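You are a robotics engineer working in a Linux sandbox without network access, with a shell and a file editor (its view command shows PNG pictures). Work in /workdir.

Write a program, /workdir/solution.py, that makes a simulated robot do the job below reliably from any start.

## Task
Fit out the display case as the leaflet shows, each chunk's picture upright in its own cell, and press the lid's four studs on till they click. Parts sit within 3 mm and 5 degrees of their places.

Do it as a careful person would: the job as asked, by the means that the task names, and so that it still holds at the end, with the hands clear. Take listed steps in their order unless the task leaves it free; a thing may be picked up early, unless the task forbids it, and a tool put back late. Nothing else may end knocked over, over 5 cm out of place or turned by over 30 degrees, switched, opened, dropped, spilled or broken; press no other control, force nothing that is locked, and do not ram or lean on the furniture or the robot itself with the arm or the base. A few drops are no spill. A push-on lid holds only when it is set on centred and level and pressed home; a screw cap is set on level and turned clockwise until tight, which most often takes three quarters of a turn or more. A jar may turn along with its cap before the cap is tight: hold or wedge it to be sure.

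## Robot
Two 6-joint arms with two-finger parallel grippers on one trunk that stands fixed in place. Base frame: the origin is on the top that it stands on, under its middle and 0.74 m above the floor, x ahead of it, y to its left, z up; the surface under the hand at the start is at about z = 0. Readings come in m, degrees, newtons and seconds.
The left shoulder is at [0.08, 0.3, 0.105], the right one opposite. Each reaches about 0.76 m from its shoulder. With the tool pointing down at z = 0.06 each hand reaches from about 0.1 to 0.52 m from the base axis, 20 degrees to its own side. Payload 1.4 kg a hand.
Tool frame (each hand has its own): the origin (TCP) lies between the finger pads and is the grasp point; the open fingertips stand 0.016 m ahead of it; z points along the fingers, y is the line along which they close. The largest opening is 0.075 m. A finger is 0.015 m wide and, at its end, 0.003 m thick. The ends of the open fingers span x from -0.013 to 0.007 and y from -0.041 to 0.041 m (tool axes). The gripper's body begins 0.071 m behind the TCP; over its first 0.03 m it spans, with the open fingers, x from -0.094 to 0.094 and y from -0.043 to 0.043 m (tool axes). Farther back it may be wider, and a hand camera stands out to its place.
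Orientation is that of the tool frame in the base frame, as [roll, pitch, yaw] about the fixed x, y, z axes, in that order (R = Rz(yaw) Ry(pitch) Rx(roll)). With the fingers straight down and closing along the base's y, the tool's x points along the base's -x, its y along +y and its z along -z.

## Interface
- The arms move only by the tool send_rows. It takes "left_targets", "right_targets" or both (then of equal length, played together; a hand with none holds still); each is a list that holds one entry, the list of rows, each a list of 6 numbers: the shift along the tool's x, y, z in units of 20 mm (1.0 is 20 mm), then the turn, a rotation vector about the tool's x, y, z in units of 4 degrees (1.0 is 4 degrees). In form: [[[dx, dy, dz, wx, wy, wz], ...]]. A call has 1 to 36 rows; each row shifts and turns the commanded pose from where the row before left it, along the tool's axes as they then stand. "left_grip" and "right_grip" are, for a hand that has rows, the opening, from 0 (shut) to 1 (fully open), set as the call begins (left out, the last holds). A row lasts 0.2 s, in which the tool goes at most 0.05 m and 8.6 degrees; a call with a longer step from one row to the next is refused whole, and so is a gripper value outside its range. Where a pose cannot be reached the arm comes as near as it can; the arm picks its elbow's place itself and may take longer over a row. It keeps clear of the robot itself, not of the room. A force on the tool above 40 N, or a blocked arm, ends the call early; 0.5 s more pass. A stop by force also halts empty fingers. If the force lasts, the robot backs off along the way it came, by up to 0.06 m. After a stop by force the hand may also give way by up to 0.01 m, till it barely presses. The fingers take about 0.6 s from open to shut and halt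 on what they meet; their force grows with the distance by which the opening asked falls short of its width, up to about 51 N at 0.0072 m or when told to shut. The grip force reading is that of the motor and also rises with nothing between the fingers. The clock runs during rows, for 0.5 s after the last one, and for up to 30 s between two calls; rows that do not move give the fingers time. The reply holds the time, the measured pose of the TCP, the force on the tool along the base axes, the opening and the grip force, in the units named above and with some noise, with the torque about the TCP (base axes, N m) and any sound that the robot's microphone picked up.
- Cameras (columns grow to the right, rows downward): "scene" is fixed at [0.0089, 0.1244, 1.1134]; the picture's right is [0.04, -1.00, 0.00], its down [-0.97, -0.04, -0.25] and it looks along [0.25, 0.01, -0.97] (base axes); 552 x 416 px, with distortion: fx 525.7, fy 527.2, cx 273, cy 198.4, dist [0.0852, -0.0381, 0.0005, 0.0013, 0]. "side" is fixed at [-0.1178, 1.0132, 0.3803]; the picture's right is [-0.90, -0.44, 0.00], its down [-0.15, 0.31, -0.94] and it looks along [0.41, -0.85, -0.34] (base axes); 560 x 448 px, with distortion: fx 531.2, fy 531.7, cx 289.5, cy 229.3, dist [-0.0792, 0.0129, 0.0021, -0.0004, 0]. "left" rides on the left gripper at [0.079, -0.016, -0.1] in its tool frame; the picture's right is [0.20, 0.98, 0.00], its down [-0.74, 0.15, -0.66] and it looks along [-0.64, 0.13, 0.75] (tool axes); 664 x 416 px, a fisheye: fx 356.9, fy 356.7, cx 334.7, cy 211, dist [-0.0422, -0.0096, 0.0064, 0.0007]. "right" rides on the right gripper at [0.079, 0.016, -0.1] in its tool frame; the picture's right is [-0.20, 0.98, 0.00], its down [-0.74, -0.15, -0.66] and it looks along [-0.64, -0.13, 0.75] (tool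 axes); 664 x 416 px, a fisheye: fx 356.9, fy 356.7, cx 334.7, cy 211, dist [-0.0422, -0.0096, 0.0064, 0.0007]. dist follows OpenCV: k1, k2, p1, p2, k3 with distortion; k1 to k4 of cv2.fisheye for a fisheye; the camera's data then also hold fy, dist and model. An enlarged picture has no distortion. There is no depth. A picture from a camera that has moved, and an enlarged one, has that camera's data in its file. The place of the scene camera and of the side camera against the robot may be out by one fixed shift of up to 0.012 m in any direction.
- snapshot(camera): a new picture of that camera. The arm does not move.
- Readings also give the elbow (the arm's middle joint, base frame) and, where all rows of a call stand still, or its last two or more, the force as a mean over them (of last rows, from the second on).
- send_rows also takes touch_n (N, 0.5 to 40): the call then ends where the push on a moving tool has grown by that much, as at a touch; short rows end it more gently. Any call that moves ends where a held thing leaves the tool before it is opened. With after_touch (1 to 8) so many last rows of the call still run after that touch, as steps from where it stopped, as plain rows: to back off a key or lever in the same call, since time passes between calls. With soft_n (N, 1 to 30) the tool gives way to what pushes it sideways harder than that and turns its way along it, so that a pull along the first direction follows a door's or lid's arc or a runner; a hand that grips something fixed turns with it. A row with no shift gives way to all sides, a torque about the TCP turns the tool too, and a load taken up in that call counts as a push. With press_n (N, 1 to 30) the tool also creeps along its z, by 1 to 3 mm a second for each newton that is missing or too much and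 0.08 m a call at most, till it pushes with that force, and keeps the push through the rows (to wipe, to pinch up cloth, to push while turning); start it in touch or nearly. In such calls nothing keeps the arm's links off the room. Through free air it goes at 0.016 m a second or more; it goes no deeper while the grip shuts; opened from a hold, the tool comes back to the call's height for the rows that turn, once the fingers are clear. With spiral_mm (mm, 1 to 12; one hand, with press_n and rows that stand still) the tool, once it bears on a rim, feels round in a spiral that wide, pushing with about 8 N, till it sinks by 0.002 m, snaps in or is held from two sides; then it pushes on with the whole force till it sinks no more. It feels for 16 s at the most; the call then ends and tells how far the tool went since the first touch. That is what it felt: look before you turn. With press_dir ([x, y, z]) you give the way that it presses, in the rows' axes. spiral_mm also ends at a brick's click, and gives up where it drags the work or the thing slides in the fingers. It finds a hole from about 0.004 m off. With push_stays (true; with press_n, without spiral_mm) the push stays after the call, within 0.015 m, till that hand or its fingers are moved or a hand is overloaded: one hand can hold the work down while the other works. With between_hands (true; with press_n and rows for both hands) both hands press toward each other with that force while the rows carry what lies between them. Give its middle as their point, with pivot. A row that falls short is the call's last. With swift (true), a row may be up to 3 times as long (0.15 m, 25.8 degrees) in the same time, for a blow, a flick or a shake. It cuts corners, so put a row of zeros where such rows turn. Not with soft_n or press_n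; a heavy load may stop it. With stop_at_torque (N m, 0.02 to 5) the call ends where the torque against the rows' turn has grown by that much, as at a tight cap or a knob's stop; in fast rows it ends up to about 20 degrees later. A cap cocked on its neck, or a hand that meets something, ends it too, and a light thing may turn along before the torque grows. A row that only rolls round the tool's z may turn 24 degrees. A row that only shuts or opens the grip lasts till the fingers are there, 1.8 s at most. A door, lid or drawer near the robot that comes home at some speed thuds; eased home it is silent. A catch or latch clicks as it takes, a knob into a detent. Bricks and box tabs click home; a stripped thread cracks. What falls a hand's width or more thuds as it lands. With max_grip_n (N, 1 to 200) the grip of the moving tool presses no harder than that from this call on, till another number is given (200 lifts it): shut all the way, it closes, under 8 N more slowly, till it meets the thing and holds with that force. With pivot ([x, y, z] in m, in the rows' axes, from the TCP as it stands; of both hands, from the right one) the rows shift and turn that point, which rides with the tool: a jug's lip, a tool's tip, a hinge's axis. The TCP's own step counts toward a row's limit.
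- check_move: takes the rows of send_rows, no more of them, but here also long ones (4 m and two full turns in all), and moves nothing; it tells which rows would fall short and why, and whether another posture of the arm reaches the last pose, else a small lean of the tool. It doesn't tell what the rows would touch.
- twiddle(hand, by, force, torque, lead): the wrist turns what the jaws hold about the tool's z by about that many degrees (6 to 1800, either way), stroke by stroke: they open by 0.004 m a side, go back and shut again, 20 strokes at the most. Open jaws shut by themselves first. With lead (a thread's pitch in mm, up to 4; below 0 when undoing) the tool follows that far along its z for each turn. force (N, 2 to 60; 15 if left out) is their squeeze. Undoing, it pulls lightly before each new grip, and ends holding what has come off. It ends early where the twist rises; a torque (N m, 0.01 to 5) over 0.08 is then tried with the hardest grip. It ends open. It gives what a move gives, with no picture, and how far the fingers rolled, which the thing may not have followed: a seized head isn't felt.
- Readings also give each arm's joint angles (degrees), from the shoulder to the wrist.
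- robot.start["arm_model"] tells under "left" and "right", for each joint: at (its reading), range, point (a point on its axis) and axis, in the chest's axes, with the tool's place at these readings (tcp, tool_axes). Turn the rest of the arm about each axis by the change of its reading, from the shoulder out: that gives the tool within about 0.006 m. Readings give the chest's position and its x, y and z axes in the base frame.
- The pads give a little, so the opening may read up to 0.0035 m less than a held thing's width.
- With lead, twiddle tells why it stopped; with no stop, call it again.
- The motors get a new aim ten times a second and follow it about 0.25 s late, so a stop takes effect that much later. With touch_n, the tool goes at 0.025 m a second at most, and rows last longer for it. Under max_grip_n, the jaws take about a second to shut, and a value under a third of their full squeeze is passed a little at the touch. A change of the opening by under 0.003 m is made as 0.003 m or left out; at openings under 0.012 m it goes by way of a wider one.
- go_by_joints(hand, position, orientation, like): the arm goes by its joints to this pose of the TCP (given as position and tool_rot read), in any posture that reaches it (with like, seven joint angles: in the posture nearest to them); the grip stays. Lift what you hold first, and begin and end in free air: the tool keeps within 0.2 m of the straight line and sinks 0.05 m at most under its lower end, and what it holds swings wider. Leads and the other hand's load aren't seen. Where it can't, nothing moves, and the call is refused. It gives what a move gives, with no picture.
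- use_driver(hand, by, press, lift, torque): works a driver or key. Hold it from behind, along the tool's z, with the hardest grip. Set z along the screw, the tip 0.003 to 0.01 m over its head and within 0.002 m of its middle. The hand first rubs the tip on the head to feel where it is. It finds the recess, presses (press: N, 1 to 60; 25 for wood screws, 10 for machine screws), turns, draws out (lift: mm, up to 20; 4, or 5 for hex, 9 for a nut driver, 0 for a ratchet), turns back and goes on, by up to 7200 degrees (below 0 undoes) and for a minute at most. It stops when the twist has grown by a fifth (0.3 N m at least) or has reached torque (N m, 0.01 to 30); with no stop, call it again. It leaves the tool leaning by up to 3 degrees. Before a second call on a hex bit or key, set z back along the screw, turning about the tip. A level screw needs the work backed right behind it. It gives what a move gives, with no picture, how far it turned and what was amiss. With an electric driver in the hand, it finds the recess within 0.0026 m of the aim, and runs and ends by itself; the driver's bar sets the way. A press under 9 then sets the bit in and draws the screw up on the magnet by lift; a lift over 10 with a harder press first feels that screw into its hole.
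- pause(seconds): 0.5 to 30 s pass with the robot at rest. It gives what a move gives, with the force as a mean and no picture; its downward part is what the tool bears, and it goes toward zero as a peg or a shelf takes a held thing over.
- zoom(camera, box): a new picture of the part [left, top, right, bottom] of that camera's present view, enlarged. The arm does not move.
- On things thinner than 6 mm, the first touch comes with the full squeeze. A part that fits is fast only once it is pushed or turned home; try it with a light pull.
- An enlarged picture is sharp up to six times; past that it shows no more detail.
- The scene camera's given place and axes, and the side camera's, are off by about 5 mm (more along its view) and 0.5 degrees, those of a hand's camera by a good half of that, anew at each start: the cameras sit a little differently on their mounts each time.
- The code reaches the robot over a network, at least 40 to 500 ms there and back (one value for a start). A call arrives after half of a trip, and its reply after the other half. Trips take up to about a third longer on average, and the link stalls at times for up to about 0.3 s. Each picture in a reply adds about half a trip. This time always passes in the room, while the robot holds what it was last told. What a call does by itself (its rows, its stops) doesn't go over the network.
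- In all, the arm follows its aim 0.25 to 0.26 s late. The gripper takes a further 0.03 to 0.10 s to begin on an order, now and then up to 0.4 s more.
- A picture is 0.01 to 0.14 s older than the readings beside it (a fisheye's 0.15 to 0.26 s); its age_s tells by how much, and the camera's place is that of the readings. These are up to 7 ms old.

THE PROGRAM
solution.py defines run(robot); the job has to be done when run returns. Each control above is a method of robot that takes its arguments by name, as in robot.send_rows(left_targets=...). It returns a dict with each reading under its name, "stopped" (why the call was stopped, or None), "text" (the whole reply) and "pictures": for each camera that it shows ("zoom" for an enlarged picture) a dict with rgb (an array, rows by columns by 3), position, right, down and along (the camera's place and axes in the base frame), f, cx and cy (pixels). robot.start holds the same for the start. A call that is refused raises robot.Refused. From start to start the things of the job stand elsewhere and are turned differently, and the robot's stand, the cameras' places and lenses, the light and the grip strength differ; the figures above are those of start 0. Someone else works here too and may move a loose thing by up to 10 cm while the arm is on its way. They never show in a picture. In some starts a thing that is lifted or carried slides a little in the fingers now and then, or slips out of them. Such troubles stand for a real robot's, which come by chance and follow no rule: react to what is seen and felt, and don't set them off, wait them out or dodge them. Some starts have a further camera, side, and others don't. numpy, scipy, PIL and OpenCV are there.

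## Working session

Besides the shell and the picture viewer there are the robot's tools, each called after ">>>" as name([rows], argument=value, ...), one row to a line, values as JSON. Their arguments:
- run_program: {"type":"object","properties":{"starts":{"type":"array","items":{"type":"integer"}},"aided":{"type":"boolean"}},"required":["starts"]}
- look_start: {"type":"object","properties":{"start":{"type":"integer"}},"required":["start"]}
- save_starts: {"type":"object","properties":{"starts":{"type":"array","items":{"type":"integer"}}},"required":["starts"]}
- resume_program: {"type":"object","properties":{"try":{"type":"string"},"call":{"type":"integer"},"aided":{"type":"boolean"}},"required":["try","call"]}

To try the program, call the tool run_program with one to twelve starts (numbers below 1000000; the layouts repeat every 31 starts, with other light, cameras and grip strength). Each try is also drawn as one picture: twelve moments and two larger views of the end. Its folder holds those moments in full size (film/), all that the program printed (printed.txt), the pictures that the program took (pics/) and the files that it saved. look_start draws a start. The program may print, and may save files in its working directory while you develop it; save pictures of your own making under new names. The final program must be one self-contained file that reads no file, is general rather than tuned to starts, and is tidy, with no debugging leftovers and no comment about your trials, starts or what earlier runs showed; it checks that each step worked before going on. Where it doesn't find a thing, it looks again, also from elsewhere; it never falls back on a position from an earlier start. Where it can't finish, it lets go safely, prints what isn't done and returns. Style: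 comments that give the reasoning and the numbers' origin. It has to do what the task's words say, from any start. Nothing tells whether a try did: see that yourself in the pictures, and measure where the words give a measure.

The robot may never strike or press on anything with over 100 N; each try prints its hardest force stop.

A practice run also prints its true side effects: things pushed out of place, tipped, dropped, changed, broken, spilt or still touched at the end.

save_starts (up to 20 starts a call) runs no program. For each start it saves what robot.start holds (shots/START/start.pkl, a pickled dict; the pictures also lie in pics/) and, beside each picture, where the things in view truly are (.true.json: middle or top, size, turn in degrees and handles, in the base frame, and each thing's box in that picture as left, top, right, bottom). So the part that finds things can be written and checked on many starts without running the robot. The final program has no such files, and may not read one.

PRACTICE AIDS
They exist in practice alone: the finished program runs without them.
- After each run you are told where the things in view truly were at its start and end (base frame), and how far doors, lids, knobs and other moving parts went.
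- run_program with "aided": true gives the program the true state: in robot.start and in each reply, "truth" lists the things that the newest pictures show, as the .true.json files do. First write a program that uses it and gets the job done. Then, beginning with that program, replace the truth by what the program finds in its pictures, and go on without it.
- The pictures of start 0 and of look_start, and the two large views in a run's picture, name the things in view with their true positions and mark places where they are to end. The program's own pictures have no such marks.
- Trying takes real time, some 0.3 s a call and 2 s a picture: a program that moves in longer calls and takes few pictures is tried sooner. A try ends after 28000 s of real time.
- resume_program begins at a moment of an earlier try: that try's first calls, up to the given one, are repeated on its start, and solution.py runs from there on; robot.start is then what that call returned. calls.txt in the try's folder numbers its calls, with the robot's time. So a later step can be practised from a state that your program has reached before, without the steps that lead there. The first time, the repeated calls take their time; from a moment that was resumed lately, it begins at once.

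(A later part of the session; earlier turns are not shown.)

View /workdir/v/a.png

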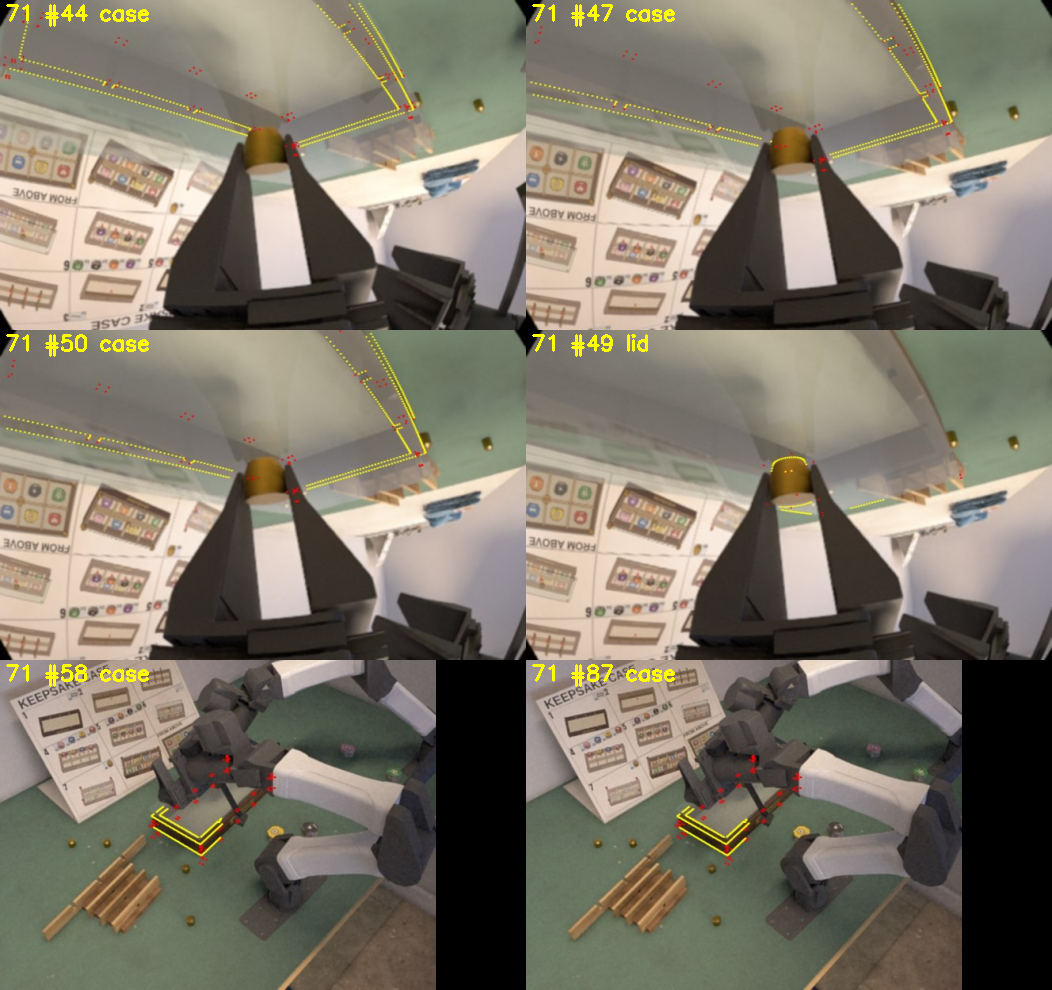

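```bash
cd /workdir && cat src/30_shapes.py && sed -n 1,175p src/40_models.py
```

```text
# ---------------------------------------------------------------- shapes and their fit to pictures

# Typical tint() of each material, sampled from enlarged pictures. Edges next to HIDING are not used.
MAT, WALNUT, FELT, PINE, BEECH, BRASS, PAPER, SLOT, STONE, SHEET, HIDING = range(11)
TINTS = np.array([[-0.24, -0.27, 4.35], [0.42, -0.28, 4.05], [0.14, -0.20, 5.00], [0.30, -0.46, 4.70],
                  [0.42, -0.45, 4.35], [0.10, -0.80, 4.20], [0.12, -0.08, 5.15], [0.42, -0.28, 3.75],
                  [0.14, -0.12, 4.90], [0.00, -0.12, 4.50], [0.05, 0.05, 3.90]])
# Behind the lid's sheet all is a dull grey, from which only the mat and the wood's top faces differ, by this much.
HAZY = np.zeros_like(TINTS)
HAZY[[MAT, WALNUT, PINE]] = [-0.07, -0.02, 0.1], [0.08, -0.02, 0.0], [0.1, -0.12, 0.2]


def block(x, y, z):
    return np.array(list(itertools.product(x, y, z)), float)


def line(a, b, pitch=3 * MM):
    """Points along an edge, each with the edge's direction (n x 6)."""
    a, b = np.asarray(a, float), np.asarray(b, float)
    n = max(2, round(length(b - a) / pitch))
    return np.c_[a + np.outer((np.arange(n) + 0.5) / n, b - a), np.tile(unit(b - a), (n, 1))]


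def loop(corners, pitch=3 * MM):
    return np.vstack([line(a, b, pitch) for a, b in zip(corners, np.roll(corners, -1, 0))])


def rectangle(half_x, half_y, z):
    return np.array([[half_x, half_y, z], [-half_x, half_y, z], [-half_x, -half_y, z], [half_x, -half_y, z]])


class Shape:
    """Convex pieces, each given as (corner points, material), and points along the edges.
    berth is how much further than from other things the arms stay away from it."""

    smear = 0.5         # pixels by which blur and gloss may make it look larger or smaller
    roughness = 0.12 * MM       # how far its true edges may lie from mine

    def __init__(self, pieces, edges=(), berth=0.0):
        self.berth = berth
        faces = [np.unique(ConvexHull(points).equations.round(7), axis=0) for points, _ in pieces]
        most = max(map(len, faces))
        self.faces = np.array([np.vstack([f] + [f[:1]] * (most - len(f))) for f in faces])
        self.materials = np.array([[material] * most for _, material in pieces])
        self.corners = np.vstack([points for points, _ in pieces])
        self.low, self.high = self.corners.min(0), self.corners.max(0)
        self.middle, self.radius = (self.low + self.high) / 2, length(self.high - self.low) / 2
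        self.edges = np.vstack(edges) if len(edges) else np.zeros((0, 6))

    def spread_points(self, share, pitch=0.012):
        """Points all through the shape's bounding box, shrunk to that share of its size."""
        axes = (np.linspace(low, high, int((high - low) / pitch) + 2) for low, high in zip(self.low, self.high))
        return self.middle + share * (block(*axes) - self.middle)

    def resting(self, R):
        """Its pose when it is turned by R and touches the ground, with its middle over the origin."""
        T = pose(-R @ self.middle, R)
        return shifted(T, -carry(T, self.corners)[:, 2].min() * UP)

    def cast(self, T, rays):
        """Distance, material and face normal that rays from the camera meet; T is the shape's pose there."""
        normals = self.faces[..., :3]
        outside = (normals @ inverse(T)[:3, 3] + self.faces[..., 3])[..., None].astype(np.float32)
        slope = normals.astype(np.float32) @ (rays @ T[:3, :3]).T.astype(np.float32)
        at = -outside / np.where(slope == 0, 1e-12, slope)
        entering = np.where(slope < 0, at, -np.inf)
        enter, leave = entering.max(1), np.where(slope >= 0, at, np.inf).min(1)
        enter = np.where((enter < leave) & (enter > 0), enter, np.inf)
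        piece, ray = enter.argmin(0), np.arange(len(rays))
        face = entering[piece, :, ray].argmax(1)
        return enter[piece, ray], self.materials[piece, face], normals[piece, face] @ T[:3, :3].T

    def clearance(self, T, points):
        """A lower bound of each point's distance from the shape at pose T."""
        local = carry(inverse(T), points)
        distance = np.maximum(self.low - local, local - self.high).max(-1)
        near = distance < 0.07
        distance[near] = (self.faces[..., :3] @ local[near].T + self.faces[..., 3:]).max(1).min(0)
        return distance

    def outline(self, picture, T, others):
        """Edge points that show in the picture: places, pixel normals, and the step in tint across each."""
        X, uv, normal = edge_pixels(picture, T, self.edges)
        keep = picture.inside(uv)
        edges, X, uv, normal = self.edges[keep], X[keep], uv[keep], normal[keep]
        scene = [(self, T)] + list(others)
        distance = np.linalg.norm(X, axis=1)
        _, materials, faces = map(np.array, zip(*(cast(scene, picture.rays(uv + side * normal)) for side in (-1.5, 1.5))))
        step = tint_step(materials, (materials != MAT) & (faces @ picture.T[2, :3] < 0.3), behind_sheet(others, X))
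        keep = (cast(scene, unit(X))[0] > distance - 1.5 * MM) & (materials != HIDING).all(0) & step.any(1)
        return edges[keep, :3], normal[keep], step[keep]

    def fit(self, picture, guess, cov, others):
        return fit_edges(picture, self, guess, cov, others)


def cast(scene, rays):
    """What rays meet first among (shape, pose) pairs; the mat where they meet nothing."""
    distance, material, normal = np.full(len(rays), np.inf), np.full(len(rays), MAT), np.zeros((len(rays), 3))
    for shape, T in scene:
        middle = carry(T, shape.middle)
        passing = np.flatnonzero(middle @ middle - np.maximum(rays @ middle, 0) ** 2 < shape.radius ** 2)
        if len(passing):
            d, m, n = shape.cast(T, rays[passing])
            nearer = d < distance[passing]
            met = passing[nearer]
            distance[met], material[met], normal[met] = d[nearer], m[nearer], n[nearer]
    return distance, material, normal


def behind_sheet(scene, X):
    hazy = np.zeros(len(X), bool)
    for shape, T in scene:
        if shape is LID:
            hazy = Shape.cast(LID, T, unit(X))[0] < np.linalg.norm(X, axis=1) - MM
    return hazy


def tint_step(materials, upright, hazy):
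    """From the first of two faces to the second. An upright face is darker, and takes on the colour of its neighbour."""
    clear = np.diff(TINTS[materials] - upright[..., None] * [0, 0, 0.3], axis=0)[0]
    clear[upright.any(0), :2] *= 0.55
    clear[:, 2] = np.clip(clear[:, 2], -0.7, 0.7)
    return np.where(hazy[:, None], np.diff(HAZY[materials] * ~upright[..., None], axis=0)[0], clear)


def edge_pixels(picture, T, edges):
    X = carry(T, edges[:, :3])
    uv = picture.project(X)
    along = unit(picture.project(carry(T, edges[:, :3] + 1e-4 * edges[:, 3:6])) - uv)
    return X, uv, np.c_[-along[:, 1], along[:, 0]]


def find_steps(picture, uv, normal, step, reach, strip=2):
    """Along each normal, the places (pixels) where the colour changes, and how well each change
    matches the expected step in tint. Where the step is given as zero, any step in brightness counts."""
    s = np.arange(-reach - 4.0, reach + 5.0)
    along = np.c_[-normal[:, 1], normal[:, 0]]
    track = uv[:, None] + s[:, None] * normal[:, None]
    profile = np.mean([picture.sample(track + k * along[:, None]) for k in range(-strip, strip + 1)], 0)
    slope = np.linalg.norm(profile[:, 2:] - profile[:, :-2], axis=2)
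    before, here, after = slope[:, 2:-4], slope[:, 3:-3], slope[:, 4:-2]
    offset = s[4:-4] + np.clip(0.5 * (after - before) / np.maximum(2 * here - before - after, 1e-3), -0.5, 0.5)
    beside = tint((profile[:, :-2] + profile[:, 1:-1] + profile[:, 2:]) / 3)
    change = np.clip(beside[:, 6:] - beside[:, :-6], [-1, -1, -0.5], [1, 1, 0.5])
    trust = 1 / np.array([0.08, 0.14, 0.45]) ** 2       # shade changes brightness most, red/green least
    size = (step ** 2 * trust).sum(1, keepdims=True)
    match = np.clip((change * (step * trust)[:, None]).sum(2) / np.maximum(size, 1e-9) / 0.7, 0, 1) ** 2
    match = np.where(size > 0, match, np.clip(np.abs(change[..., 2]) / 0.2, 0, 1) ** 2)
    match[~step[:, :2].any(1)] *= 0.5                   # a step in brightness alone may be a shadow's
    strongest = cv2.dilate(here, np.ones((1, 7), np.uint8))
    peak = (here > before) & (here >= after) & (here > 0.5 * strongest) & picture.inside(track[:, 4:-4], 2)
    weight = match * peak
    best = np.argsort(-weight, axis=1)[:, :6]
    return np.take_along_axis(offset, best, 1), np.take_along_axis(weight, best, 1)


class Fit:
    """A shape's pose in a camera's frame, its covariance (own frame), what the picture alone
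    tells (information, and pull away from the guess), and the share of edge points that were found."""

    def __init__(self, T, cov, information=None, pull=None, share=0.0, count=0):
        self.T, self.cov, self.information, self.pull = T, cov, information, pull
        self.share, self.count = share, count


def fit_edges(picture, shape, guess, cov, others=lambda T: (), rounds=4):
    """Move a shape from a guessed pose (with covariance) until its edges lie on the picture's edges.
    others(T) lists the (shape, pose) pairs around it."""
    prior, T, open_cov = np.linalg.inv(cov), guess, cov
    trials = np.random.default_rng(0).standard_normal((3000, 6))
    for stage in range(rounds):
        X, normal, step = shape.outline(picture, T, others(T))
        if len(X) < 8:
            return Fit(guess, cov)
        uv = picture.project(carry(T, X))
        gradient = np.stack([((picture.project(carry(T, X + 1e-5 * e)) - uv) * normal).sum(1) / 1e-5 for e in np.eye(3)], 1)
        J = np.c_[gradient, np.cross(X, gradient)]
        width = np.sqrt(((J @ open_cov) * J).sum(1))
        offset, weight = find_steps(picture, uv, normal, step, int(np.clip(3 * width.max(), 5 if stage > 1 else 9, 70)))
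        floor = np.maximum(0.6, shape.roughness * np.linalg.norm(gradient, axis=1))
        base = as_six(inverse(guess) @ T)
        x = np.zeros(6)
        if stage == 0 and np.median(width) > 1.5:
            x = search_edges(J, offset, weight, trials @ np.linalg.cholesky(cov).T, width, prior)
        for blur in (6, 4, 3, 2, 1.5, 1.2, 1, 1)[min(2 * stage, 4):]:
            sigma = (floor * blur)[:, None]
            miss = offset - (J @ x)[:, None]
            p = weight * np.exp(-0.5 * (miss / sigma) ** 2)
            sure = p.sum(1) / (p.sum(1) + 0.12)
            target = (p * offset).sum(1) / (p.sum(1) + 1e-12)
            Jw = J * (sure / sigma[:, 0] ** 2)[:, None] * min(0.5, 30 / len(J))     # neighbours share their errors
            information = Jw.T @ J
            x = np.linalg.solve(information + prior, Jw.T @ target - prior @ base)
        T = T @ nudge(x)
        open_cov = np.linalg.inv(information + prior)
    found = np.minimum((weight * (np.abs(miss) < 2 * sigma)).sum(1) / 0.25, 1)
    return Fit(T, open_cov, information, (information + prior) @ as_six(inverse(guess) @ T),
               found.mean(), found.sum())


def search_edges(J, offset, weight, trials, width, prior):
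    """Coarse to fine, the change of pose among many trials that brings most edge points near a step."""
    some = slice(None, None, max(1, len(J) // 200))
    J, offset, weight, width = J[some], offset[some], weight[some], width[some]
    grid, rows = np.arange(-80, 81), np.arange(len(J))
    best = np.zeros((1, 6))
    for scale in (1.3, 0.45, 0.18, 0.07):
        sigma = np.maximum(1.2, 0.25 * scale * width)[:, None, None]
        table = (weight[..., None] * np.exp(-0.5 * ((offset[..., None] - grid) / sigma) ** 2)).max(1)
        x = np.vstack([best, best[np.arange(len(trials)) % len(best)] + scale * trials])
        score = table[rows, np.clip(np.rint(x @ J.T).astype(int), -80, 80) + 80].mean(1)
        best = x[np.argsort(0.002 * ((x @ prior) * x).sum(1) - score)[:20]]
    return best[0]


# ---------------------------------------------------------------- the things of the job
# Sizes are measured from enlarged pictures. Each thing's origin lies under its middle.
# The case's x runs along its length, and its nameplate faces -y.

RIM, FLOOR, PIN_TOP = 35.5 * MM, 7.5 * MM, 47 * MM
PINS = rectangle(139.5 * MM, 65.5 * MM, RIM)
CELL_PITCH, ROW_PITCH = 68 * MM, 62 * MM
SLOT_SIDES = (-71.4, -64.6, -3.4, 3.4, 64.6, 71.4)      # mm; the same for the case's slots and the long divider's notches
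DIVIDER_HEIGHT, CHUNK_HEIGHT, LID_THICKNESS = 28 * MM, 19 * MM, 3 * MM
RACK_SEATS = [pose((0, -32 * MM * k, 4.5 * MM)) for k in range(4)]      # the long divider's first


def box(x, y, z):
    """Corners of a block given in millimetres."""
    return block(x, y, z) * MM


def circle(radius, z, n=24):
    angles = np.arange(n) * 2 * np.pi / n
    return np.c_[radius * np.cos(angles), radius * np.sin(angles), np.full(n, z)]


def with_dividers(pieces, edges, dividers):
    """One shape of these pieces and edges and of the dividers, as (shape, seat) pairs, that stand in them."""
    return Shape(pieces + [(carry(seat, shape.corners), PINE) for shape, seat in dividers],
                 edges + [np.c_[carry(seat, shape.edges[:, :3]), shape.edges[:, 3:] @ seat[:3, :3].T] for shape, seat in dividers])


def case_shape(dividers):
    ends = (-133, *SLOT_SIDES, 133)
    pieces = [(box(x, (59 * s, 64 * s), (0, 35.5)), WALNUT) for x in zip(ends[::2], ends[1::2]) for s in (-1, 1)]
    pieces += [(box((-146, 146), (64 * s, 72 * s), (0, 35.5)), WALNUT) for s in (-1, 1)]
    pieces += [(box((133 * s, 146 * s), (-72, 72), (0, 35.5)), WALNUT) for s in (-1, 1)]
    pieces += [(box((-133, 133), (-64, 64), (0, 7.5)), FELT)]
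    pieces += [(box((-1.1, 1.1), (-1.1, 1.1), (0, 11)) + pin, HIDING) for pin in PINS]
    outlines = [(0.146, 0.072, RIM), (0.146, 0.072, 0), (0.1331, 0.0591, RIM), (0.1331, 0.0591, FLOOR)]
    edges = [loop(rectangle(*sizes)) for sizes in outlines]
    # A hand that holds the long divider sees neither end of the case, so the slots must tell where along it it is.
    for x, s in itertools.product(SLOT_SIDES, (-1, 1)):
        edges += [line(*box((x,), (59 * s, 64 * s), (35.5,)), 1.5 * MM), line(*box((x,), (59 * s,), (15, 35.5)), 5 * MM)]
    shape = with_dividers(pieces, edges, dividers)
    shape.materials[:8][shape.faces[:8, :, 0] != 0] = SLOT
    return shape


def divider_shape(*ends):
    """A slat whose top edge runs between these pairs of ends (mm), with notches from one pair to the next."""
    foot = rectangle(ends[-1] * MM, 3 * MM, 0)
    tops = [(rectangle((b - a) / 2, 3, 0) + [(a + b) / 2, 0, 0]) * MM + DIVIDER_HEIGHT * UP for a, b in zip(ends[::2], ends[1::2])]
    edges = [line(corner, corner + DIVIDER_HEIGHT * UP, 2 * MM) for corner in foot]
    edges += [line(corners[k - 1], corners[k], 3 * MM if k % 2 else 1.2 * MM) for corners in [foot] + tops for k in range(4)]
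    pieces = [np.vstack([top, top * [1, 1, 0]]) for top in tops] + [np.vstack([foot, foot + DIVIDER_HEIGHT / 2 * UP])]
    return Shape([(points, PINE) for points in pieces], edges)


def flat_divider_shape(notched_edge, *ends):
    """A slat as it shows when it lies flat, with notches cut half way in from the edge at that height (mm)."""
    teeth = list(zip(ends[::2], ends[1::2]))
    profile = [corner for a, b in teeth for corner in ((a, 14), (a, notched_edge), (b, notched_edge), (b, 14))]
    profile += [(ends[-1], 28 - notched_edge), (ends[0], 28 - notched_edge)]
    faces = [np.insert(profile, 1, y, axis=1) * MM for y in (-3, 3)]
    edges = [line(a, b, 4 * MM if a[2] == b[2] else 1.2 * MM) for face in faces for a, b in zip(face, np.roll(face, 1, 0))]
    pieces = [box(tooth, (-3, 3), (0, 28)) for tooth in teeth] + [box((ends[0], ends[-1]), (-3, 3), (14, 28 - notched_edge))]
    return Shape([(points, PINE) for points in pieces], edges)


def rack_shape(dividers):
    foot = rectangle(0.055, 0.062, 0) - [0, 0.048, 0]
    top = foot + UP * 0.012
    return with_dividers([(np.vstack([foot, top]), BEECH)], [loop(foot), loop(top)], dividers)


class Turned(Shape):
    """A part that is round about its z, from (radius, height) pairs in millimetres."""

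    def __init__(self, profile, material=BRASS, roughness=Shape.roughness):
        rings = [circle(r * MM, z * MM) for r, z in profile]
        super().__init__([(np.vstack(rings), material)], [loop(corners)[::2] for corners in rings], berth=3 * MM)
        self.material, self.roughness = material, roughness

    def outline(self, picture, T, others):
        uv = picture.project(carry(T, self.corners))
        around = cv2.convexHull(uv.astype(np.float32), returnPoints=False).ravel()
        edges = loop(self.corners[around], 1.5 * MM)
        X, at, normal = edge_pixels(picture, T, edges)
        normal *= np.sign(((at - uv.mean(0)) * normal).sum(1, keepdims=True))
        distance, behind, _ = cast(others, picture.rays(at + 1.5 * normal))
        keep = picture.inside(at) & (distance > np.linalg.norm(X, axis=1) - 3 * MM) & (behind != HIDING)
        keep &= ~behind_sheet(others, X)
        found = edges[keep, :3], normal[keep], 0.7 * (TINTS[behind[keep]] - TINTS[self.material])    # its rim mirrors what is around
        # In a close-up, the rings where its slope changes show well inside that outline.
        X, at, normal = edge_pixels(picture, T, self.edges)
        keep = np.array([cv2.pointPolygonTest(np.float32(uv[around]), point, True) > 14 for point in at.tolist()])
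        keep &= picture.inside(at) & (cast([(self, T)] + list(others), unit(X))[0] > np.linalg.norm(X, axis=1) - 0.5 * MM)
        return tuple(map(np.vstack, zip(found, (self.edges[keep, :3], normal[keep], 0 * X[keep]))))


class Lid(Shape):
    """The clear sheet with its knob. The sheet hides nothing; it makes what lies behind it paler and bluer."""

    HAZE = np.array([0.06, 0.15, 0.10])

    def __init__(self):
        sheet = box((-149, 149), (-75, 75), (0, 3)), SHEET
        self.sheet, self.knob = Shape([sheet]), Turned([(8, 3), (10.8, 11), (10.8, 23)])
        super().__init__([sheet, (box((-9, 9), (-9, 9), (3, 23)), BRASS)], [loop(rectangle(0.149, 0.075, LID_THICKNESS))])

    def cast(self, T, rays):
        return self.knob.cast(T, rays)

    def outline(self, picture, T, others):
        edges, outward = self.edges.copy(), np.cross(self.edges[:, 3:], UP)
        edges[((inverse(T)[:3, 3] - edges[:, :3]) * outward).sum(1) > 0, 2] = 0     # near sides end at their foot
        X, uv, normal = edge_pixels(picture, T, edges)
        out = picture.project(carry(T, edges[:, :3] + MM * outward)) - uv
        normal *= -np.sign((out * normal).sum(1, keepdims=True))
        distance, behind, _ = cast([(self, T)] + list(others), unit(X))
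        keep = picture.inside(uv) & (distance > np.linalg.norm(X, axis=1)) & (behind == MAT)
        for side in -4, 4:
            keep &= cast(others, picture.rays(uv + side * normal))[1] == MAT
        sheet = edges[keep, :3], normal[keep], np.tile(self.HAZE, (keep.sum(), 1))
        return tuple(map(np.vstack, zip(sheet, self.knob.outline(picture, T, [*others, (self.sheet, T)]))))


SYMBOL_Y, BAR_Y = 1.8, -10.6        # mm; a chunk's picture is a symbol with a bar under it


def ring(n, radii):
    angles, r = np.arange(n) * 2 * np.pi / n, np.resize(radii, n)
    return np.c_[r * np.sin(angles), SYMBOL_Y + r * np.cos(angles)]


def mirrored(half):
    return np.vstack([half, np.array(half)[::-1] * [-1, 1]])


# Each chunk's paint and the outline of its symbol (mm; +y is up in its picture), in the
# leaflet's order: back row from left to right, then front row, as seen from the nameplate.
CHUNKS = {
    "red": ((185, 45, 35), mirrored([(0, 6.2), (1.3, 9.1), (5, 10.3), (8.4, 8.8), (9.9, 5.4), (8.3, 1.6),
                                     (1.7, -4.4), (0, -7)])),
    "yellow": ((205, 160, 28), ring(22, [9.4, 6])),
    "blue": ((40, 72, 140), mirrored([(0, 8.1), (2.5, 1.2), (3.9, 1.2), (6.3, 8.7), (8.4, 2.2), (9.7, 0.4),
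                                      (9.6, -4.5)])),
    "pink": ((225, 125, 145), ring(32, [8.6])),
    "green": ((42, 103, 42), ring(50, [9.7, 9.4, 8.8, 7.7, 6.4, 5, 6.4, 7.7, 8.8, 9.4])),
    "black": ((52, 43, 42), [(3.9, 11), (-6.5, 0.4), (-0.6, 0.2), (-3.5, -7.5), (6.8, 3.8), (1.1, 4)]),
    "orange": ((190, 90, 22), mirrored([(0, 11.4), (8, 2.4), (3.2, 2.6), (3.5, -7.3)])),
    "purple": ((100, 45, 118), ring(10, [9.7, 4.4])),
}


class Chunk(Shape):
    """A lump of stone. Its outline is irregular, so it is known by the picture on its flat top."""

    HALF, FINE = 15, 10         # the drawing reaches 15 mm each way, with 10 pixels to the millimetre
    smear = 0.5

    def __init__(self, colour):
        super().__init__([(np.vstack([circle(MM, z, 12) * [18, 16, 1] for z in (0, CHUNK_HEIGHT)]), HIDING)],
                         berth=3 * MM)
        self.colour, (paint, symbol) = colour, CHUNKS[colour]
        white, dark, n = (210, 185, 165), (42, 34, 30), 2 * self.HALF * self.FINE
        image = np.full((n, n, 3), paint, np.uint8)

        def draw(points, fill, pen):
            corners = [np.int32((np.array(points) * self.FINE + n / 2 - 0.5) * 16)]
            cv2.fillPoly(image, corners, fill, cv2.LINE_AA, 4)
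            if pen:
                cv2.polylines(image, corners, True, dark, pen, cv2.LINE_AA, 4)

        draw(symbol, white, 8)
        if colour in ("yellow", "green"):
            draw(ring(24, 3.2), CHUNKS["orange" if colour == "yellow" else "yellow"][0], 8)
        if colour == "pink":
```

```bash
cd /workdir && cat src/80_parts.py; grep -n "fit#" runs/034_start71/log.txt | grep -B3 -A1 " lid " | cut -c1-150 | sed -n 20,70p
```

```text
# ---------------------------------------------------------------- the parts and the ways to hold them

HALF_TURN = standing(0, 0, np.pi)
BOTH_WAYS = [(0, 0), (180, 0)]


def grip_set(yaws, tilts, tip_height, contact=(-0.5, 10.5), offsets=(0,)):
    """Tool poses over the spot where a part lies, and a cost for each; yaws are (degrees, cost) pairs. The hand only ever
    tilts about the line along which it closes, so the pads stay upright. The pads' point contact (x, z in mm) lies over
    the part's middle, or by an offset nearer the camera; the fingers' lowest corner is at tip_height."""
    grips, costs = [], []
    for (yaw, cost), tilt, offset in itertools.product(yaws, tilts, offsets):
        R = about(1, np.pi - tilt * DEG)
        lowest = min((R @ [x, 0, 15.5])[2] for x in (FINGER_EDGE, -5.5))
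        place = np.array([-offset - (R @ [contact[0], 0, contact[1]])[0], 0, tip_height - lowest]) * MM
        grips.append(standing(0, 0, yaw * DEG) @ pose(place, R))
        costs.append(cost + (tilt / 22) ** 2 + abs(abs(offset) - abs(offsets[0])) / 50)
    return np.array(grips), np.array(costs)


def taking_over(held, grips):
    """The cost of each of these grips, on a part that the other hand holds with the grip held, for being near that hand."""
    balls = hand_balls("left", 0.03)
    points = balls[:, :3] @ grips[:, :3, :3].transpose(0, 2, 1) + grips[:, None, :3, 3]
    room = (hand_shape(0.044).clearance(held, points) - balls[:, 3]).min(1)
    return np.where(room > 8 * MM, 2 * np.maximum(1 - room / 0.03, 0), np.inf)


class Lie:
    """A way in which a part may lie: turned by R and showing this shape. grips are tool poses in the part's frame,
    width is the range of what the fingers then close on, and opening what they come with."""

    def __init__(self, shape, width, opening, grips, costs, R=np.eye(3)):
        self.shape, self.width, self.opening, self.costs, self.T = shape, width, opening, costs, shape.resting(R)
        self.grips = inverse(self.T) @ grips


class Tipped(Lie):
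    """A round part on its side (90 degrees) or on its head (180)."""

    def __init__(self, shape, angle, width, opening):
        R, yaws = about(1, angle * DEG), [(yaw, 0) for yaw in range(0, 360, 30 if angle == 180 else 180)]
        tip_height = carry(shape.resting(R), shape.middle)[2] / MM - 6.2
        super().__init__(shape, width, opening, *grip_set(yaws, range(-35, 56, 5), tip_height, (1, 12.5)), R)

    def rolled(self, grip):
        """The hand can tilt over by 75 degrees without meeting the table; let go so, the part topples on to its next face."""
        ways = [self.shape.resting(self.T[:3, :3] @ turn(angle * DEG * grip[:3, 1])) for angle in (-75, 75)]
        return min(ways, key=lambda T: 2 * lean_of(T) - lean_of(T @ grip))

    def can_roll(self, grip):
        T = self.rolled(grip) @ grip
        return -36 < np.arctan2(-T[2, 0], -T[2, 2]) / DEG < 51


class Cornered(Lie):
    """An upright round part in a tight spot, from which a hand that also leans sideways can lift it into the open."""

    def __init__(self, shape, width, opening):
        plain, costs = grip_set([(yaw, 0) for yaw in range(0, 360, 15)], range(-35, 56, 5), 1.5, (-1, 11))
        leans = np.array([0, -10, 10, -18, 18, -25, 25]) * DEG      # any more, and the upper finger misses a stud
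        grips = [pose((opening / 2 + 3 * MM) * abs(np.sin(lean)) * UP, turn(np.cross(grip[:3, 1], UP) * lean)) @ grip
                 for lean in leans for grip in plain]
        super().__init__(shape, width, opening, np.array(grips), np.add.outer((leans / (15 * DEG)) ** 2, costs / 2).ravel())


class Part(Thing):
    """A thing to be fitted. seats are its allowed poses on its site, the case or a pin; depth is how far it goes straight
    down into them. gives tells how far closing fingers may shift it (mm) and turn it about each axis (degrees)."""

    symmetric, gives, tolerance = True, (1.0, 0.7, 0.7, 1.0), np.array([6, 6, 9]) * MM

    def __init__(self, name, site, seat):
        super().__init__(site.belief, name, self.upright.shape)
        self.site, self.seat, self.lie, self.fitted = site, seat, self.upright, False

    @property
    def seats(self):
        return [self.seat, self.seat @ HALF_TURN][:1 + self.symmetric]

    def homes(self):
        return [self.site.T @ self.seat] * self.handled

    def ways_to_take(self):
        """Each time a lie, an opening and a cost. Where there is little room, the fingers may come barely open."""
        return [(self.lie, self.lie.opening, 0), (self.lie, self.lie.width[1] + MM, 3)]

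    def settle_in(self, planned):
        """Closing fingers draw a part to their middle and may turn it a little."""
        self.local = shifted(self.local, [0, -carry(self.local, self.shape.middle)[1], 0])
        self.loosen(self.gives[0] * MM, np.array(self.gives[1:]) * DEG)

    def correct(self, change):
        turns = not isinstance(self.shape, Turned)      # a round part's turn is mine to choose
        super().correct(change * [1, 1, 1, 1, 1, turns])


def divider_lies(shape, tip_height, offset, flat_shape, flat_offsets):
    """A divider is held by its faces. When it lies flat it can only be taken by its edges, beside its notches."""
    by_faces = grip_set(BOTH_WAYS, range(-30, 36, 5), tip_height, offsets=[offset])
    by_edges = grip_set(BOTH_WAYS, range(-20, 21, 10), 0.6, (0.7, 13), np.outer(flat_offsets, [1, -1]).ravel())
    return Lie(shape, (3 * MM, 8 * MM), 0.02, *by_faces), Lie(flat_shape, (0.025, 0.031), 0.044, *by_edges, about(0, np.pi / 2))


class Divider(Part):
    depth, enough, pitch, vague, yaws = 0.036, 0.45, 3 * MM, 2, np.arange(0, 180, 3) * DEG

    def __init__(self, name, case, seat, rack, groove):
        super().__init__(name, case, seat)
        self.rack, self.groove, self.reach = rack, groove, self.shape.high[0] + 0.015
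        self.reset(rack, groove, spread([1.0 * MM, 0.3 * MM, 0.3 * MM], [1.0 * DEG, 0.1 * DEG, 0.2 * DEG]))

    def homes(self):
        return super().homes() + [self.rack.T @ self.groove]

    def slats(self, picture, area, half_width, level):
        stencil = functools.partial(slat_stencil, self.shape.high[0] / MM, half_width)
        return sweep(picture, stencil, level, self.reach, self.pitch, self.yaws, area)

    def guesses(self, picture, area):
        return self.slats(picture, area, 4, DIVIDER_HEIGHT)

    def fallen_spots(self, picture, area):
        return self.slats(picture, area, 13, 6 * MM)

    def lies_at(self, spot):
        return [(spot @ way @ self.flat.T, self.flat, 2 * DEG) for way in (np.eye(4), HALF_TURN)]

    def settle_in(self, planned):
        super().settle_in(planned)
        if self.lie is self.upright:        # its faces lie on the pads
            self.assume(self.parent, planned, [0.1, 0.3 * MM, 0.1], [0.5 * DEG, 1.0, 0.3 * DEG])
        else:
            self.loosen(0, [4 * DEG, DEG, DEG])


class LongDivider(Divider):
    # Held between the middle notch and the next.
    upright, flat = divider_lies(LONG_DIVIDER, 12, -18, LONG_FLAT, (22, 48, 92, 120))


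class ShortDivider(Divider):
    # Held off its middle, so that the fingers end up beside the long divider.
    upright, flat = divider_lies(SHORT_DIVIDER, 14, 27, SHORT_FLAT, (30, 15, 52))


class RoundPart(Part):
    def ways_to_take(self):
        if self.lie is self.cornered:
            self.lie = self.upright
        return super().ways_to_take() + [(self.cornered, self.cornered.opening, 3.5)] * (self.lie is self.upright)

    def fallen_spots(self, picture, area):
        return Thing.guesses(self, picture, area)

    def lies_at(self, spot):
        return [(spot, self.upright, 1.0), (spot @ self.on_head.T, self.on_head, 1.0)] + [
            (spot @ standing(0, 0, yaw * DEG) @ self.on_side.T, self.on_side, 15 * DEG) for yaw in range(0, 360, 45)]


class ChunkPart(RoundPart):
    stencil, level, reach, pitch, enough, symmetric = staticmethod(chunk_stencil), 0.01, 0.027, 3 * MM, 0.45, False
    depth, gives, tolerance = 0.036, (1.5, 1.5, 1.5, 7.0), np.array([1.9, 1.9, 5]) * MM
    on_side, on_head = (Tipped(LUMP, angle, (0.025, 0.039), 0.054) for angle in (90, 180))
    favour = 1.0        # if its picture shows, that settles it

    def __init__(self, colour, case, seat):
        # Its flattest sides are those above and below the picture.
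        grips = grip_set(BOTH_WAYS + [(90, 0.5), (270, 0.5)], range(-30, 51, 5), 4, (-2.5, 8))
        self.upright = Lie(Chunk(colour), (0.025, 0.039), 0.052, *grips)
        self.cornered = Cornered(self.upright.shape, (0.025, 0.042), 0.046)
        super().__init__(f"{colour} chunk", case, seat)

    def guesses(self, picture, area):
        return [standing(*picture.on_level(uv, CHUNK_HEIGHT)[:2], yaw)
                for _, colour, uv, yaw in chunks_in(picture, *area.ravel()) if colour == self.upright.shape.colour]

    def fallen_spots(self, picture, area):
        """Among other things it is no lump on the mat, but its picture may show."""
        near = inverse(picture.T) @ standing(*self.T[:2, 3])
        T, _ = self.upright.shape.search(picture, near, 0.13, np.arange(0, 360, 12) * DEG)
        return [picture.T @ T] + super().fallen_spots(picture, area)

    def confirm(self, picture):
        """On its side, its outline is the same either way round; the end that faces the camera is painted or not."""
        if self.lie is self.on_side:
            near_end = CHUNK_HEIGHT * ((inverse(self.T) @ picture.T)[2, 3] > CHUNK_HEIGHT / 2)
            tints = tint(picture.sample(picture.pixel(carry(self.T, level_grid(8, MM, near_end)))))
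            if (length(tints.std((0, 1))) > 0.18) != (near_end > 0):
                self.rest_at(self.T @ pose(CHUNK_HEIGHT * UP, about(0, np.pi)), 3 * MM, 5 * DEG)


class LidPart(Part):
    stencil, level, reach, pitch, enough, depth = staticmethod(brass_stencil), 0.0135, 0.024, 2 * MM, 0.4, 0.03
    least = 60
    upright = Lie(LID, (0.017, 0.024), 0.04, *grip_set([(yaw, 0) for yaw in range(0, 360, 30)], range(-10, 41, 5), 7))

    def guesses(self, picture, area):
        for knob in super().guesses(picture, area):
            yaw, haze = lid_yaw(picture, knob[:3, 3])
            if haze > 0.2:
                yield knob @ standing(0, 0, yaw)

    fallen_spots = guesses

    def lies_at(self, spot):
        return [(spot, self.upright, 3 * DEG)]


class Stud(RoundPart):
    stencil, level, reach, pitch, enough, depth = staticmethod(brass_stencil), 0.008, 0.024, 2 * MM, 0.45, 0.02
    upright = Lie(STUD, (0.012, 0.018), 0.032, *grip_set([(yaw, 0) for yaw in range(0, 360, 15)], range(-30, 56, 5), 4))
    on_side, on_head = (Tipped(STUD, angle, (0.012, 0.018), 0.032) for angle in (90, 180))
    cornered = Cornered(STUD, (0.012, 0.022), 0.025)

    @property
    def seats(self):
        return [self.seat @ standing(0, 0, yaw * DEG) for yaw in range(0, 360, 15)]


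629: 901 337   fit#268 case left 1 share 0.89 n 507 d [-0.21 -0.19 -0.45 -0.18  0.14 -0.02] sd [0.13 0.14 0.19 0.17 0.13 0.08]
630: 901 337   fit#269 lid left 1 share 0.74 n 123 d [-0.03 -0.03  0.04 -0.03  0.03  0.06] sd [0.27 0.16 0.2  0.31 0.15 0.09]
637: 924 341   fit#270 case left 1 share 0.88 n 479 d [ 0.41  0.32 -0.92 -0.23  0.14 -0.03] sd [0.12 0.14 0.18 0.18 0.14 0.08]
638: 924 341   fit#271 lid left 1 share 0.66 n 110 d [-0.11 -0.01 -0.33  0.12 -0.22  0.3 ] sd [0.31 0.16 0.26 0.32 0.16 0.09]
647: 939 347   fit#272 case left 1 share 0.90 n 522 d [-0.56 -0.35 -0.13 -0.19  0.13  0.06] sd [0.13 0.14 0.2  0.17 0.13 0.08]
648: 939 347   fit#273 lid left 1 share 0.46 n 78 d [ 1.92  0.33 -1.65  0.34 -1.31  0.22] sd [0.3  0.2  0.33 0.34 0.21 0.14]
649: 939 347   fit#274 lid left 1 share 0.53 n 74 d [ 6.47  3.21 -5.09  0.83 -1.63  0.1 ] sd [0.29 0.29 0.4  0.38 0.2  0.12]
653: 942 349   fit#275 case left 1 share 0.90 n 519 d [-0.4  -0.22  0.21 -0.12  0.14 -0.04] sd [0.13 0.14 0.2  0.17 0.13 0.08]
654: 942 349   fit#276 lid left 1 share 0.47 n 80 d [ 0.57  0.22 -0.54  0.07 -0.46  0.1 ] sd [0.27 0.19 0.34 0.32 0.22 0.14]
655: 943 349   fit#277 lid left 1 share 0.64 n 64 d [ 7.69  4.58 -5.36  0.14 -0.62 -0.02] sd [0.41 0.27 0.51 0.32 0.23 0.16]
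659: 946 351   fit#278 case left 1 share 0.88 n 555 d [-0.42 -0.12  0.23 -0.08  0.18  0.04] sd [0.12 0.15 0.22 0.17 0.14 0.08]
660: 946 351   fit#279 lid left 1 share 0.37 n 63 d [ 0.22  0.26 -0.4   0.   -0.1   0.01] sd [0.43 0.3  0.58 0.34 0.28 0.19]
661: 946 351   fit#280 lid left 1 share 0.54 n 56 d [ 6.55  3.84 -4.92  0.3  -0.03 -0.04] sd [0.45 0.32 0.4  0.3  0.23 0.17]
665: 950 353   fit#281 case left 1 share 0.90 n 535 d [-0.28 -0.19  0.07 -0.11  0.1  -0.01] sd [0.13 0.15 0.22 0.17 0.14 0.08]
666: 950 353   fit#282 lid left 1 share 0.34 n 58 d [ 0.14  0.18 -0.06  0.07  0.02  0.03] sd [0.41 0.32 0.53 0.32 0.29 0.19]
667: 950 353   fit#283 lid left 1 share 0.43 n 50 d [ 4.25  2.49 -2.72  0.14  0.    0.02] sd [0.64 0.38 0.54 0.36 0.27 0.17]
674: 966 357   fit#284 case left 1 share 0.58 n 299 d [-0.41 -0.15 -0.3   0.05  0.13  0.02] sd [0.16 0.19 0.25 0.22 0.18 0.09]
675: 966 357   fit#285 case left 1 share 0.59 n 302 d [-0.4  -0.09 -0.31  0.14  0.15  0.02] sd [0.18 0.23 0.26 0.31 0.22 0.09]
676: 967 357   fit#286 lid left 1 share 0.07 n 8 d [-0.08  0.03  0.24 -0.23  0.24  0.06] sd [0.35 0.28 0.72 0.45 0.48 0.16]
677: 967 357   fit#287 lid left 1 share 0.06 n 5 d [ 6.73  3.77  1.24  0.34 -0.74  0.06] sd [1.01 0.61 1.05 0.5  0.48 0.22]
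687: 984 364   fit#288 stud 1 left 1 share 1.00 n 66 d [-0.14  1.36 -0.19  0.18 -0.03 -3.27] sd [0.32 0.12 0.93 0.29 0.29 5.64]
```

```bash
cd /workdir && for s in 1 6 68 55; do echo == $s; grep -B9 "RESULT MISSED" runs/035_start$s/log.txt | grep -v " send " | cut -c1-190 ; done
```

```text
== 1
 238 100   fit#78 case left 1 share 0.72 n 218 d [ 1.59 -0.73  1.48 -0.1  -0.35 -0.04] sd [0.31 0.16 0.32 0.21 0.16 0.11]
 238 100   fit#79 lid left 1 share 0.65 n 145 d [-2.13  0.42 -7.55 -0.99 -0.93 -0.35] sd [0.46 0.16 0.31 0.31 0.2  0.12]
 238 100 surprise 5.643253491947999
 238 100 surprise 5.319374308554942
 238 100 surprise 4.544638134043289
 238 100 surprise 3.7162664547687663
 238 100 LEFT lid [-1.   0.5 -1.3 -0.7 -0.2  0.1] max 2.7 TRUE [-2.5  6.2 23.5] yaw -1 tilt 0
 238 100 RESULT MISSED 5 [([0.317, 0.161, 0.059], -86.0, 0)] [([0.323, 0.164, 0.024], 95.0, 0)]
== 6
 180  65   fit#45 case left 1 share 0.81 n 199 d [ 0.03 -0.17  0.46 -0.07 -0.01 -0.03] sd [0.31 0.12 0.29 0.27 0.15 0.12]
 180  65   fit#46 lid left 1 share 0.65 n 121 d [-8.72  4.83  4.28  0.52  0.76  0.1 ] sd [0.83 0.31 0.3  0.55 0.27 0.14]
 180  65 surprise 7.546778300033512
 180  65 surprise 7.058215729145893
 180  65 surprise 5.826645158955781
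 180  65 surprise 4.531313905704158
 180  65 LEFT lid [-1.2  0.5  0.6 -0.1 -0.2 -0.1] max 1.4 TRUE [17.   3.8 18.5] yaw -1 tilt 2
 180  65 RESULT MISSED 20 [([0.249, 0.157, 0.054], 100.0, 2)] [([0.242, 0.173, 0.024], -79.0, 0)]
--
 265 101   fit#67 case left 1 share 0.85 n 215 d [ 0.08 -0.66  0.44 -0.18  0.05 -0.12] sd [0.26 0.11 0.25 0.25 0.14 0.12]
 265 101   fit#68 lid left 1 share 0.63 n 126 d [-6.71  3.89  1.82  0.49  0.61  0.05] sd [0.91 0.22 0.3  0.43 0.27 0.14]
 265 101 surprise 5.3049532839124245
 265 101 surprise 4.994417673164888
 265 101 surprise 4.177328864132232
 265 101 LEFT lid [-1.8  1.2  0.5  0.1 -0.  -0.1] max 2.0 TRUE [ 3.7 -1.7 23.5] yaw 0 tilt 0
 265 101 RESULT MISSED 5 [([0.241, 0.169, 0.059], 101.0, 0)] [([0.242, 0.173, 0.024], -79.0, 0)]
== 68
 200  70   fit#53 case left 1 share 0.88 n 289 d [ 0.3   0.28  0.46 -0.02 -0.03 -0.13] sd [0.27 0.18 0.27 0.28 0.17 0.11]
 200  70   fit#54 lid left 1 share 0.66 n 152 d [-3.09  1.84 -9.   -0.51 -0.08 -0.26] sd [0.78 0.32 0.51 0.41 0.29 0.18]
 200  70 surprise 6.211573250211989
 200  70 surprise 5.98782052379239
 200  70 surprise 5.333317713360931
 200  70 surprise 4.450159047000897
 200  70 LEFT lid [-0.4  0.5 -1.5  0.  -0.4 -0. ] max 2.5 TRUE [-13.8  12.9  18.5] yaw -1 tilt 2
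 200  70 RESULT MISSED 20 [([0.25, 0.188, 0.054], 100.0, 2)] [([0.24, 0.172, 0.024], -79.0, 0)]
== 55
 159  63   fit#45 case right 1 share 0.65 n 167 d [-0.09  0.37  0.97  0.12 -0.3   0.05] sd [0.32 0.14 0.33 0.25 0.15 0.13]
 159  63   fit#46 case right 1 share 0.65 n 167 d [-0.24  0.42  1.    0.33 -0.42  0.1 ] sd [0.34 0.16 0.37 0.43 0.18 0.15]
 159  63   fit#47 lid right 1 share 0.44 n 83 d [-0.33 -1.29 -7.46  0.36 -1.38 -0.58] sd [1.   0.28 0.46 0.57 0.33 0.18]
 159  63   fit#48 lid right 1 share 0.49 n 90 d [-13.03   7.99   8.01  -0.62   0.29  -1.84] sd [1.03 0.37 0.35 0.68 0.35 0.17]
 159  63 surprise 5.449983905401088
 159  63 surprise 5.075226527524864
 159  63 surprise 4.238697698220091
 159  63 LEFT lid [ 0.2 -0.5 -1.7 -0.1 -0.9 -0.1] max 4.0 TRUE [18.4  7.2 18.5] yaw -2 tilt 2
 159  63 RESULT MISSED 20 [([0.324, -0.005, 0.054], 97.0, 2)] [([0.334, -0.022, 0.024], 99.0, 0)]
```

```bash
cd /workdir && cat src/60_belief.py; grep -h "LEFT lid" runs/03[345]_start*/log.txt | cut -c1-170
```

```text
# ---------------------------------------------------------------- what is believed about the room

class Belief:
    """One Kalman filter over all that is uncertain: the cameras' seats, the errors of the arms'
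    readings and the things' poses. A picture of one thing so improves the aim at all others.
    It also serves as the room's own frame."""

    def __init__(self):
        self.cov, self.members = np.zeros((0, 0)), []

    def admit(self, member, cov):
        member.span = slice(len(self.cov), len(self.cov) + len(cov))
        self.cov = np.pad(self.cov, (0, len(cov)))
        self.members.append(member)
        self.loosen(member, cov)

    def loosen(self, member, cov, keep=1.0):
        """Keep that share of what was known of a member, and add this much uncertainty."""
        keep = np.ones(len(cov)) * keep
        self.cov[member.span] *= keep[:, None]
        self.cov[:, member.span] *= keep
        self.cov[member.span, member.span] += cov

    def locate(self):
        return np.eye(4), np.zeros((6, len(self.cov)))

    def between(self, a, b):
        """Pose of b in the frame of a, and how it changes with the filter's state."""
        (A, Ja), (B, Jb) = a.locate(), b.locate()
        G = inverse(A) @ B
        return G, Jb - adjoint(inverse(G)) @ Ja

    def surprise(self, J, fit, floor):
        """By how many standard deviations a fit would shift the belief."""
        own = J @ self.cov @ J.T
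        pull = np.linalg.solve(np.eye(6) + fit.information @ (own + floor), fit.pull)
        return np.sqrt(abs(pull @ own @ pull))

    def learn(self, J, fit, floor):
        """Take in a fit; floor is the error that the models and lenses leave however good it looks."""
        damping = np.linalg.inv(np.eye(6) + fit.information @ (J @ self.cov @ J.T + floor))
        gain = self.cov @ J.T @ damping
        change = gain @ fit.pull
        self.cov = self.cov - gain @ fit.information @ J @ self.cov
        self.cov = (self.cov + self.cov.T) / 2
        for member in self.members:
            member.correct(change[member.span])


class Frame:
    """A roughly known pose that rides on a parent: the room, a hand or another thing."""

    def __init__(self, belief, parent, local, cov):
        self.belief, self.parent, self.local = belief, parent, local
        belief.admit(self, cov)

    @property
    def T(self):
        return self.locate()[0]

    def locate(self):
        T, J = self.parent.locate()
        J = adjoint(inverse(self.local)) @ J
        J[:, self.span] += np.eye(6)
        return T @ self.local, J

    def correct(self, change):
        self.local = self.local @ nudge(change)

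    def loosen(self, shift, angle):
        self.belief.loosen(self, spread(shift, angle))

    def assume(self, frame, T, shift, angle):
        """Take it as known, to within so much, that it lies at pose T in another frame."""
        (believed, J), information = self.belief.between(frame, self), np.linalg.inv(spread(shift, angle))
        self.belief.learn(J, Fit(T, None, information, information @ as_six(inverse(believed) @ T)), 0)

    def reset(self, parent, local, cov):
        self.parent, self.local = parent, local
        self.belief.loosen(self, cov, keep=0.0)

    def ride_on(self, parent):
        self.local, J = self.belief.between(parent, self)
        self.parent = parent
        change = np.eye(len(self.belief.cov))
        change[self.span] = J
        self.belief.cov = change @ self.belief.cov @ change.T


 129  46 LEFT lid [ 2.6 -2.  -1.  -0.5 -0.5  0.6] max 3.7 TRUE [-0.   0.  12.5] yaw 0 tilt 0
 158  62 LEFT lid [-4.6 -4.4  0.1  0.1  0.3  1.3] max 7.9 TRUE [-14.  -10.8  18.5] yaw 2 tilt 2
 215  86 LEFT lid [-0.2 -1.  -1.1 -1.1  0.2 -0.3] max 3.1 TRUE [ 0.9 -1.1 12.5] yaw 0 tilt 0
 238 100 LEFT lid [-1.   0.5 -1.3 -0.7 -0.2  0.1] max 2.7 TRUE [-2.5  6.2 23.5] yaw -1 tilt 0
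 139  49 LEFT lid [-0.6 -1.2 -0.3  0.   0.1 -0.3] max 2.0 TRUE [ 0.   0.  12.5] yaw -0 tilt 0
 159  63 LEFT lid [ 0.2 -0.5 -1.7 -0.1 -0.9 -0.1] max 4.0 TRUE [18.4  7.2 18.5] yaw -2 tilt 2
 153  50 LEFT lid [-3.4  1.6 -0.6  1.1  0.2  0.1] max 3.5 TRUE [ 0.   0.  12.5] yaw 0 tilt 0
 180  65 LEFT lid [-1.2  0.5  0.6 -0.1 -0.2 -0.1] max 1.4 TRUE [17.   3.8 18.5] yaw -1 tilt 2
 243  87 LEFT lid [ 0.5 -0.7 -1.6  1.5  0.   0. ] max 3.6 TRUE [-0.2 -1.  12.5] yaw 0 tilt 0
 265 101 LEFT lid [-1.8  1.2  0.5  0.1 -0.  -0.1] max 2.0 TRUE [ 3.7 -1.7 23.5] yaw 0 tilt 0
 329 131 LEFT lid [ 0.6 -0.  -1.9  1.6  0.1  0.1] max 4.2 TRUE [-1.   0.2 12.5] yaw 0 tilt 0
 167  55 LEFT lid [ 1.6 -1.   0.3 -0.2  0.5 -0.3] max 2.0 TRUE [ 1.  -0.2 12.5] yaw -1 tilt 0
 200  70 LEFT lid [-0.4  0.5 -1.5  0.  -0.4 -0. ] max 2.5 TRUE [-13.8  12.9  18.5] yaw -1 tilt 2
 295 108 LEFT lid [-0.1  0.1 -0.5  0.4  0.2  0.1] max 1.6 TRUE [ 0.8 -1.2 12.5] yaw 0 tilt 0
 318 123 LEFT lid [-9.1  6.1 -0.9 -0.1 -0.1  0.3] max 9.5 TRUE [-6.4 -1.9 23.5] yaw -2 tilt 0
```

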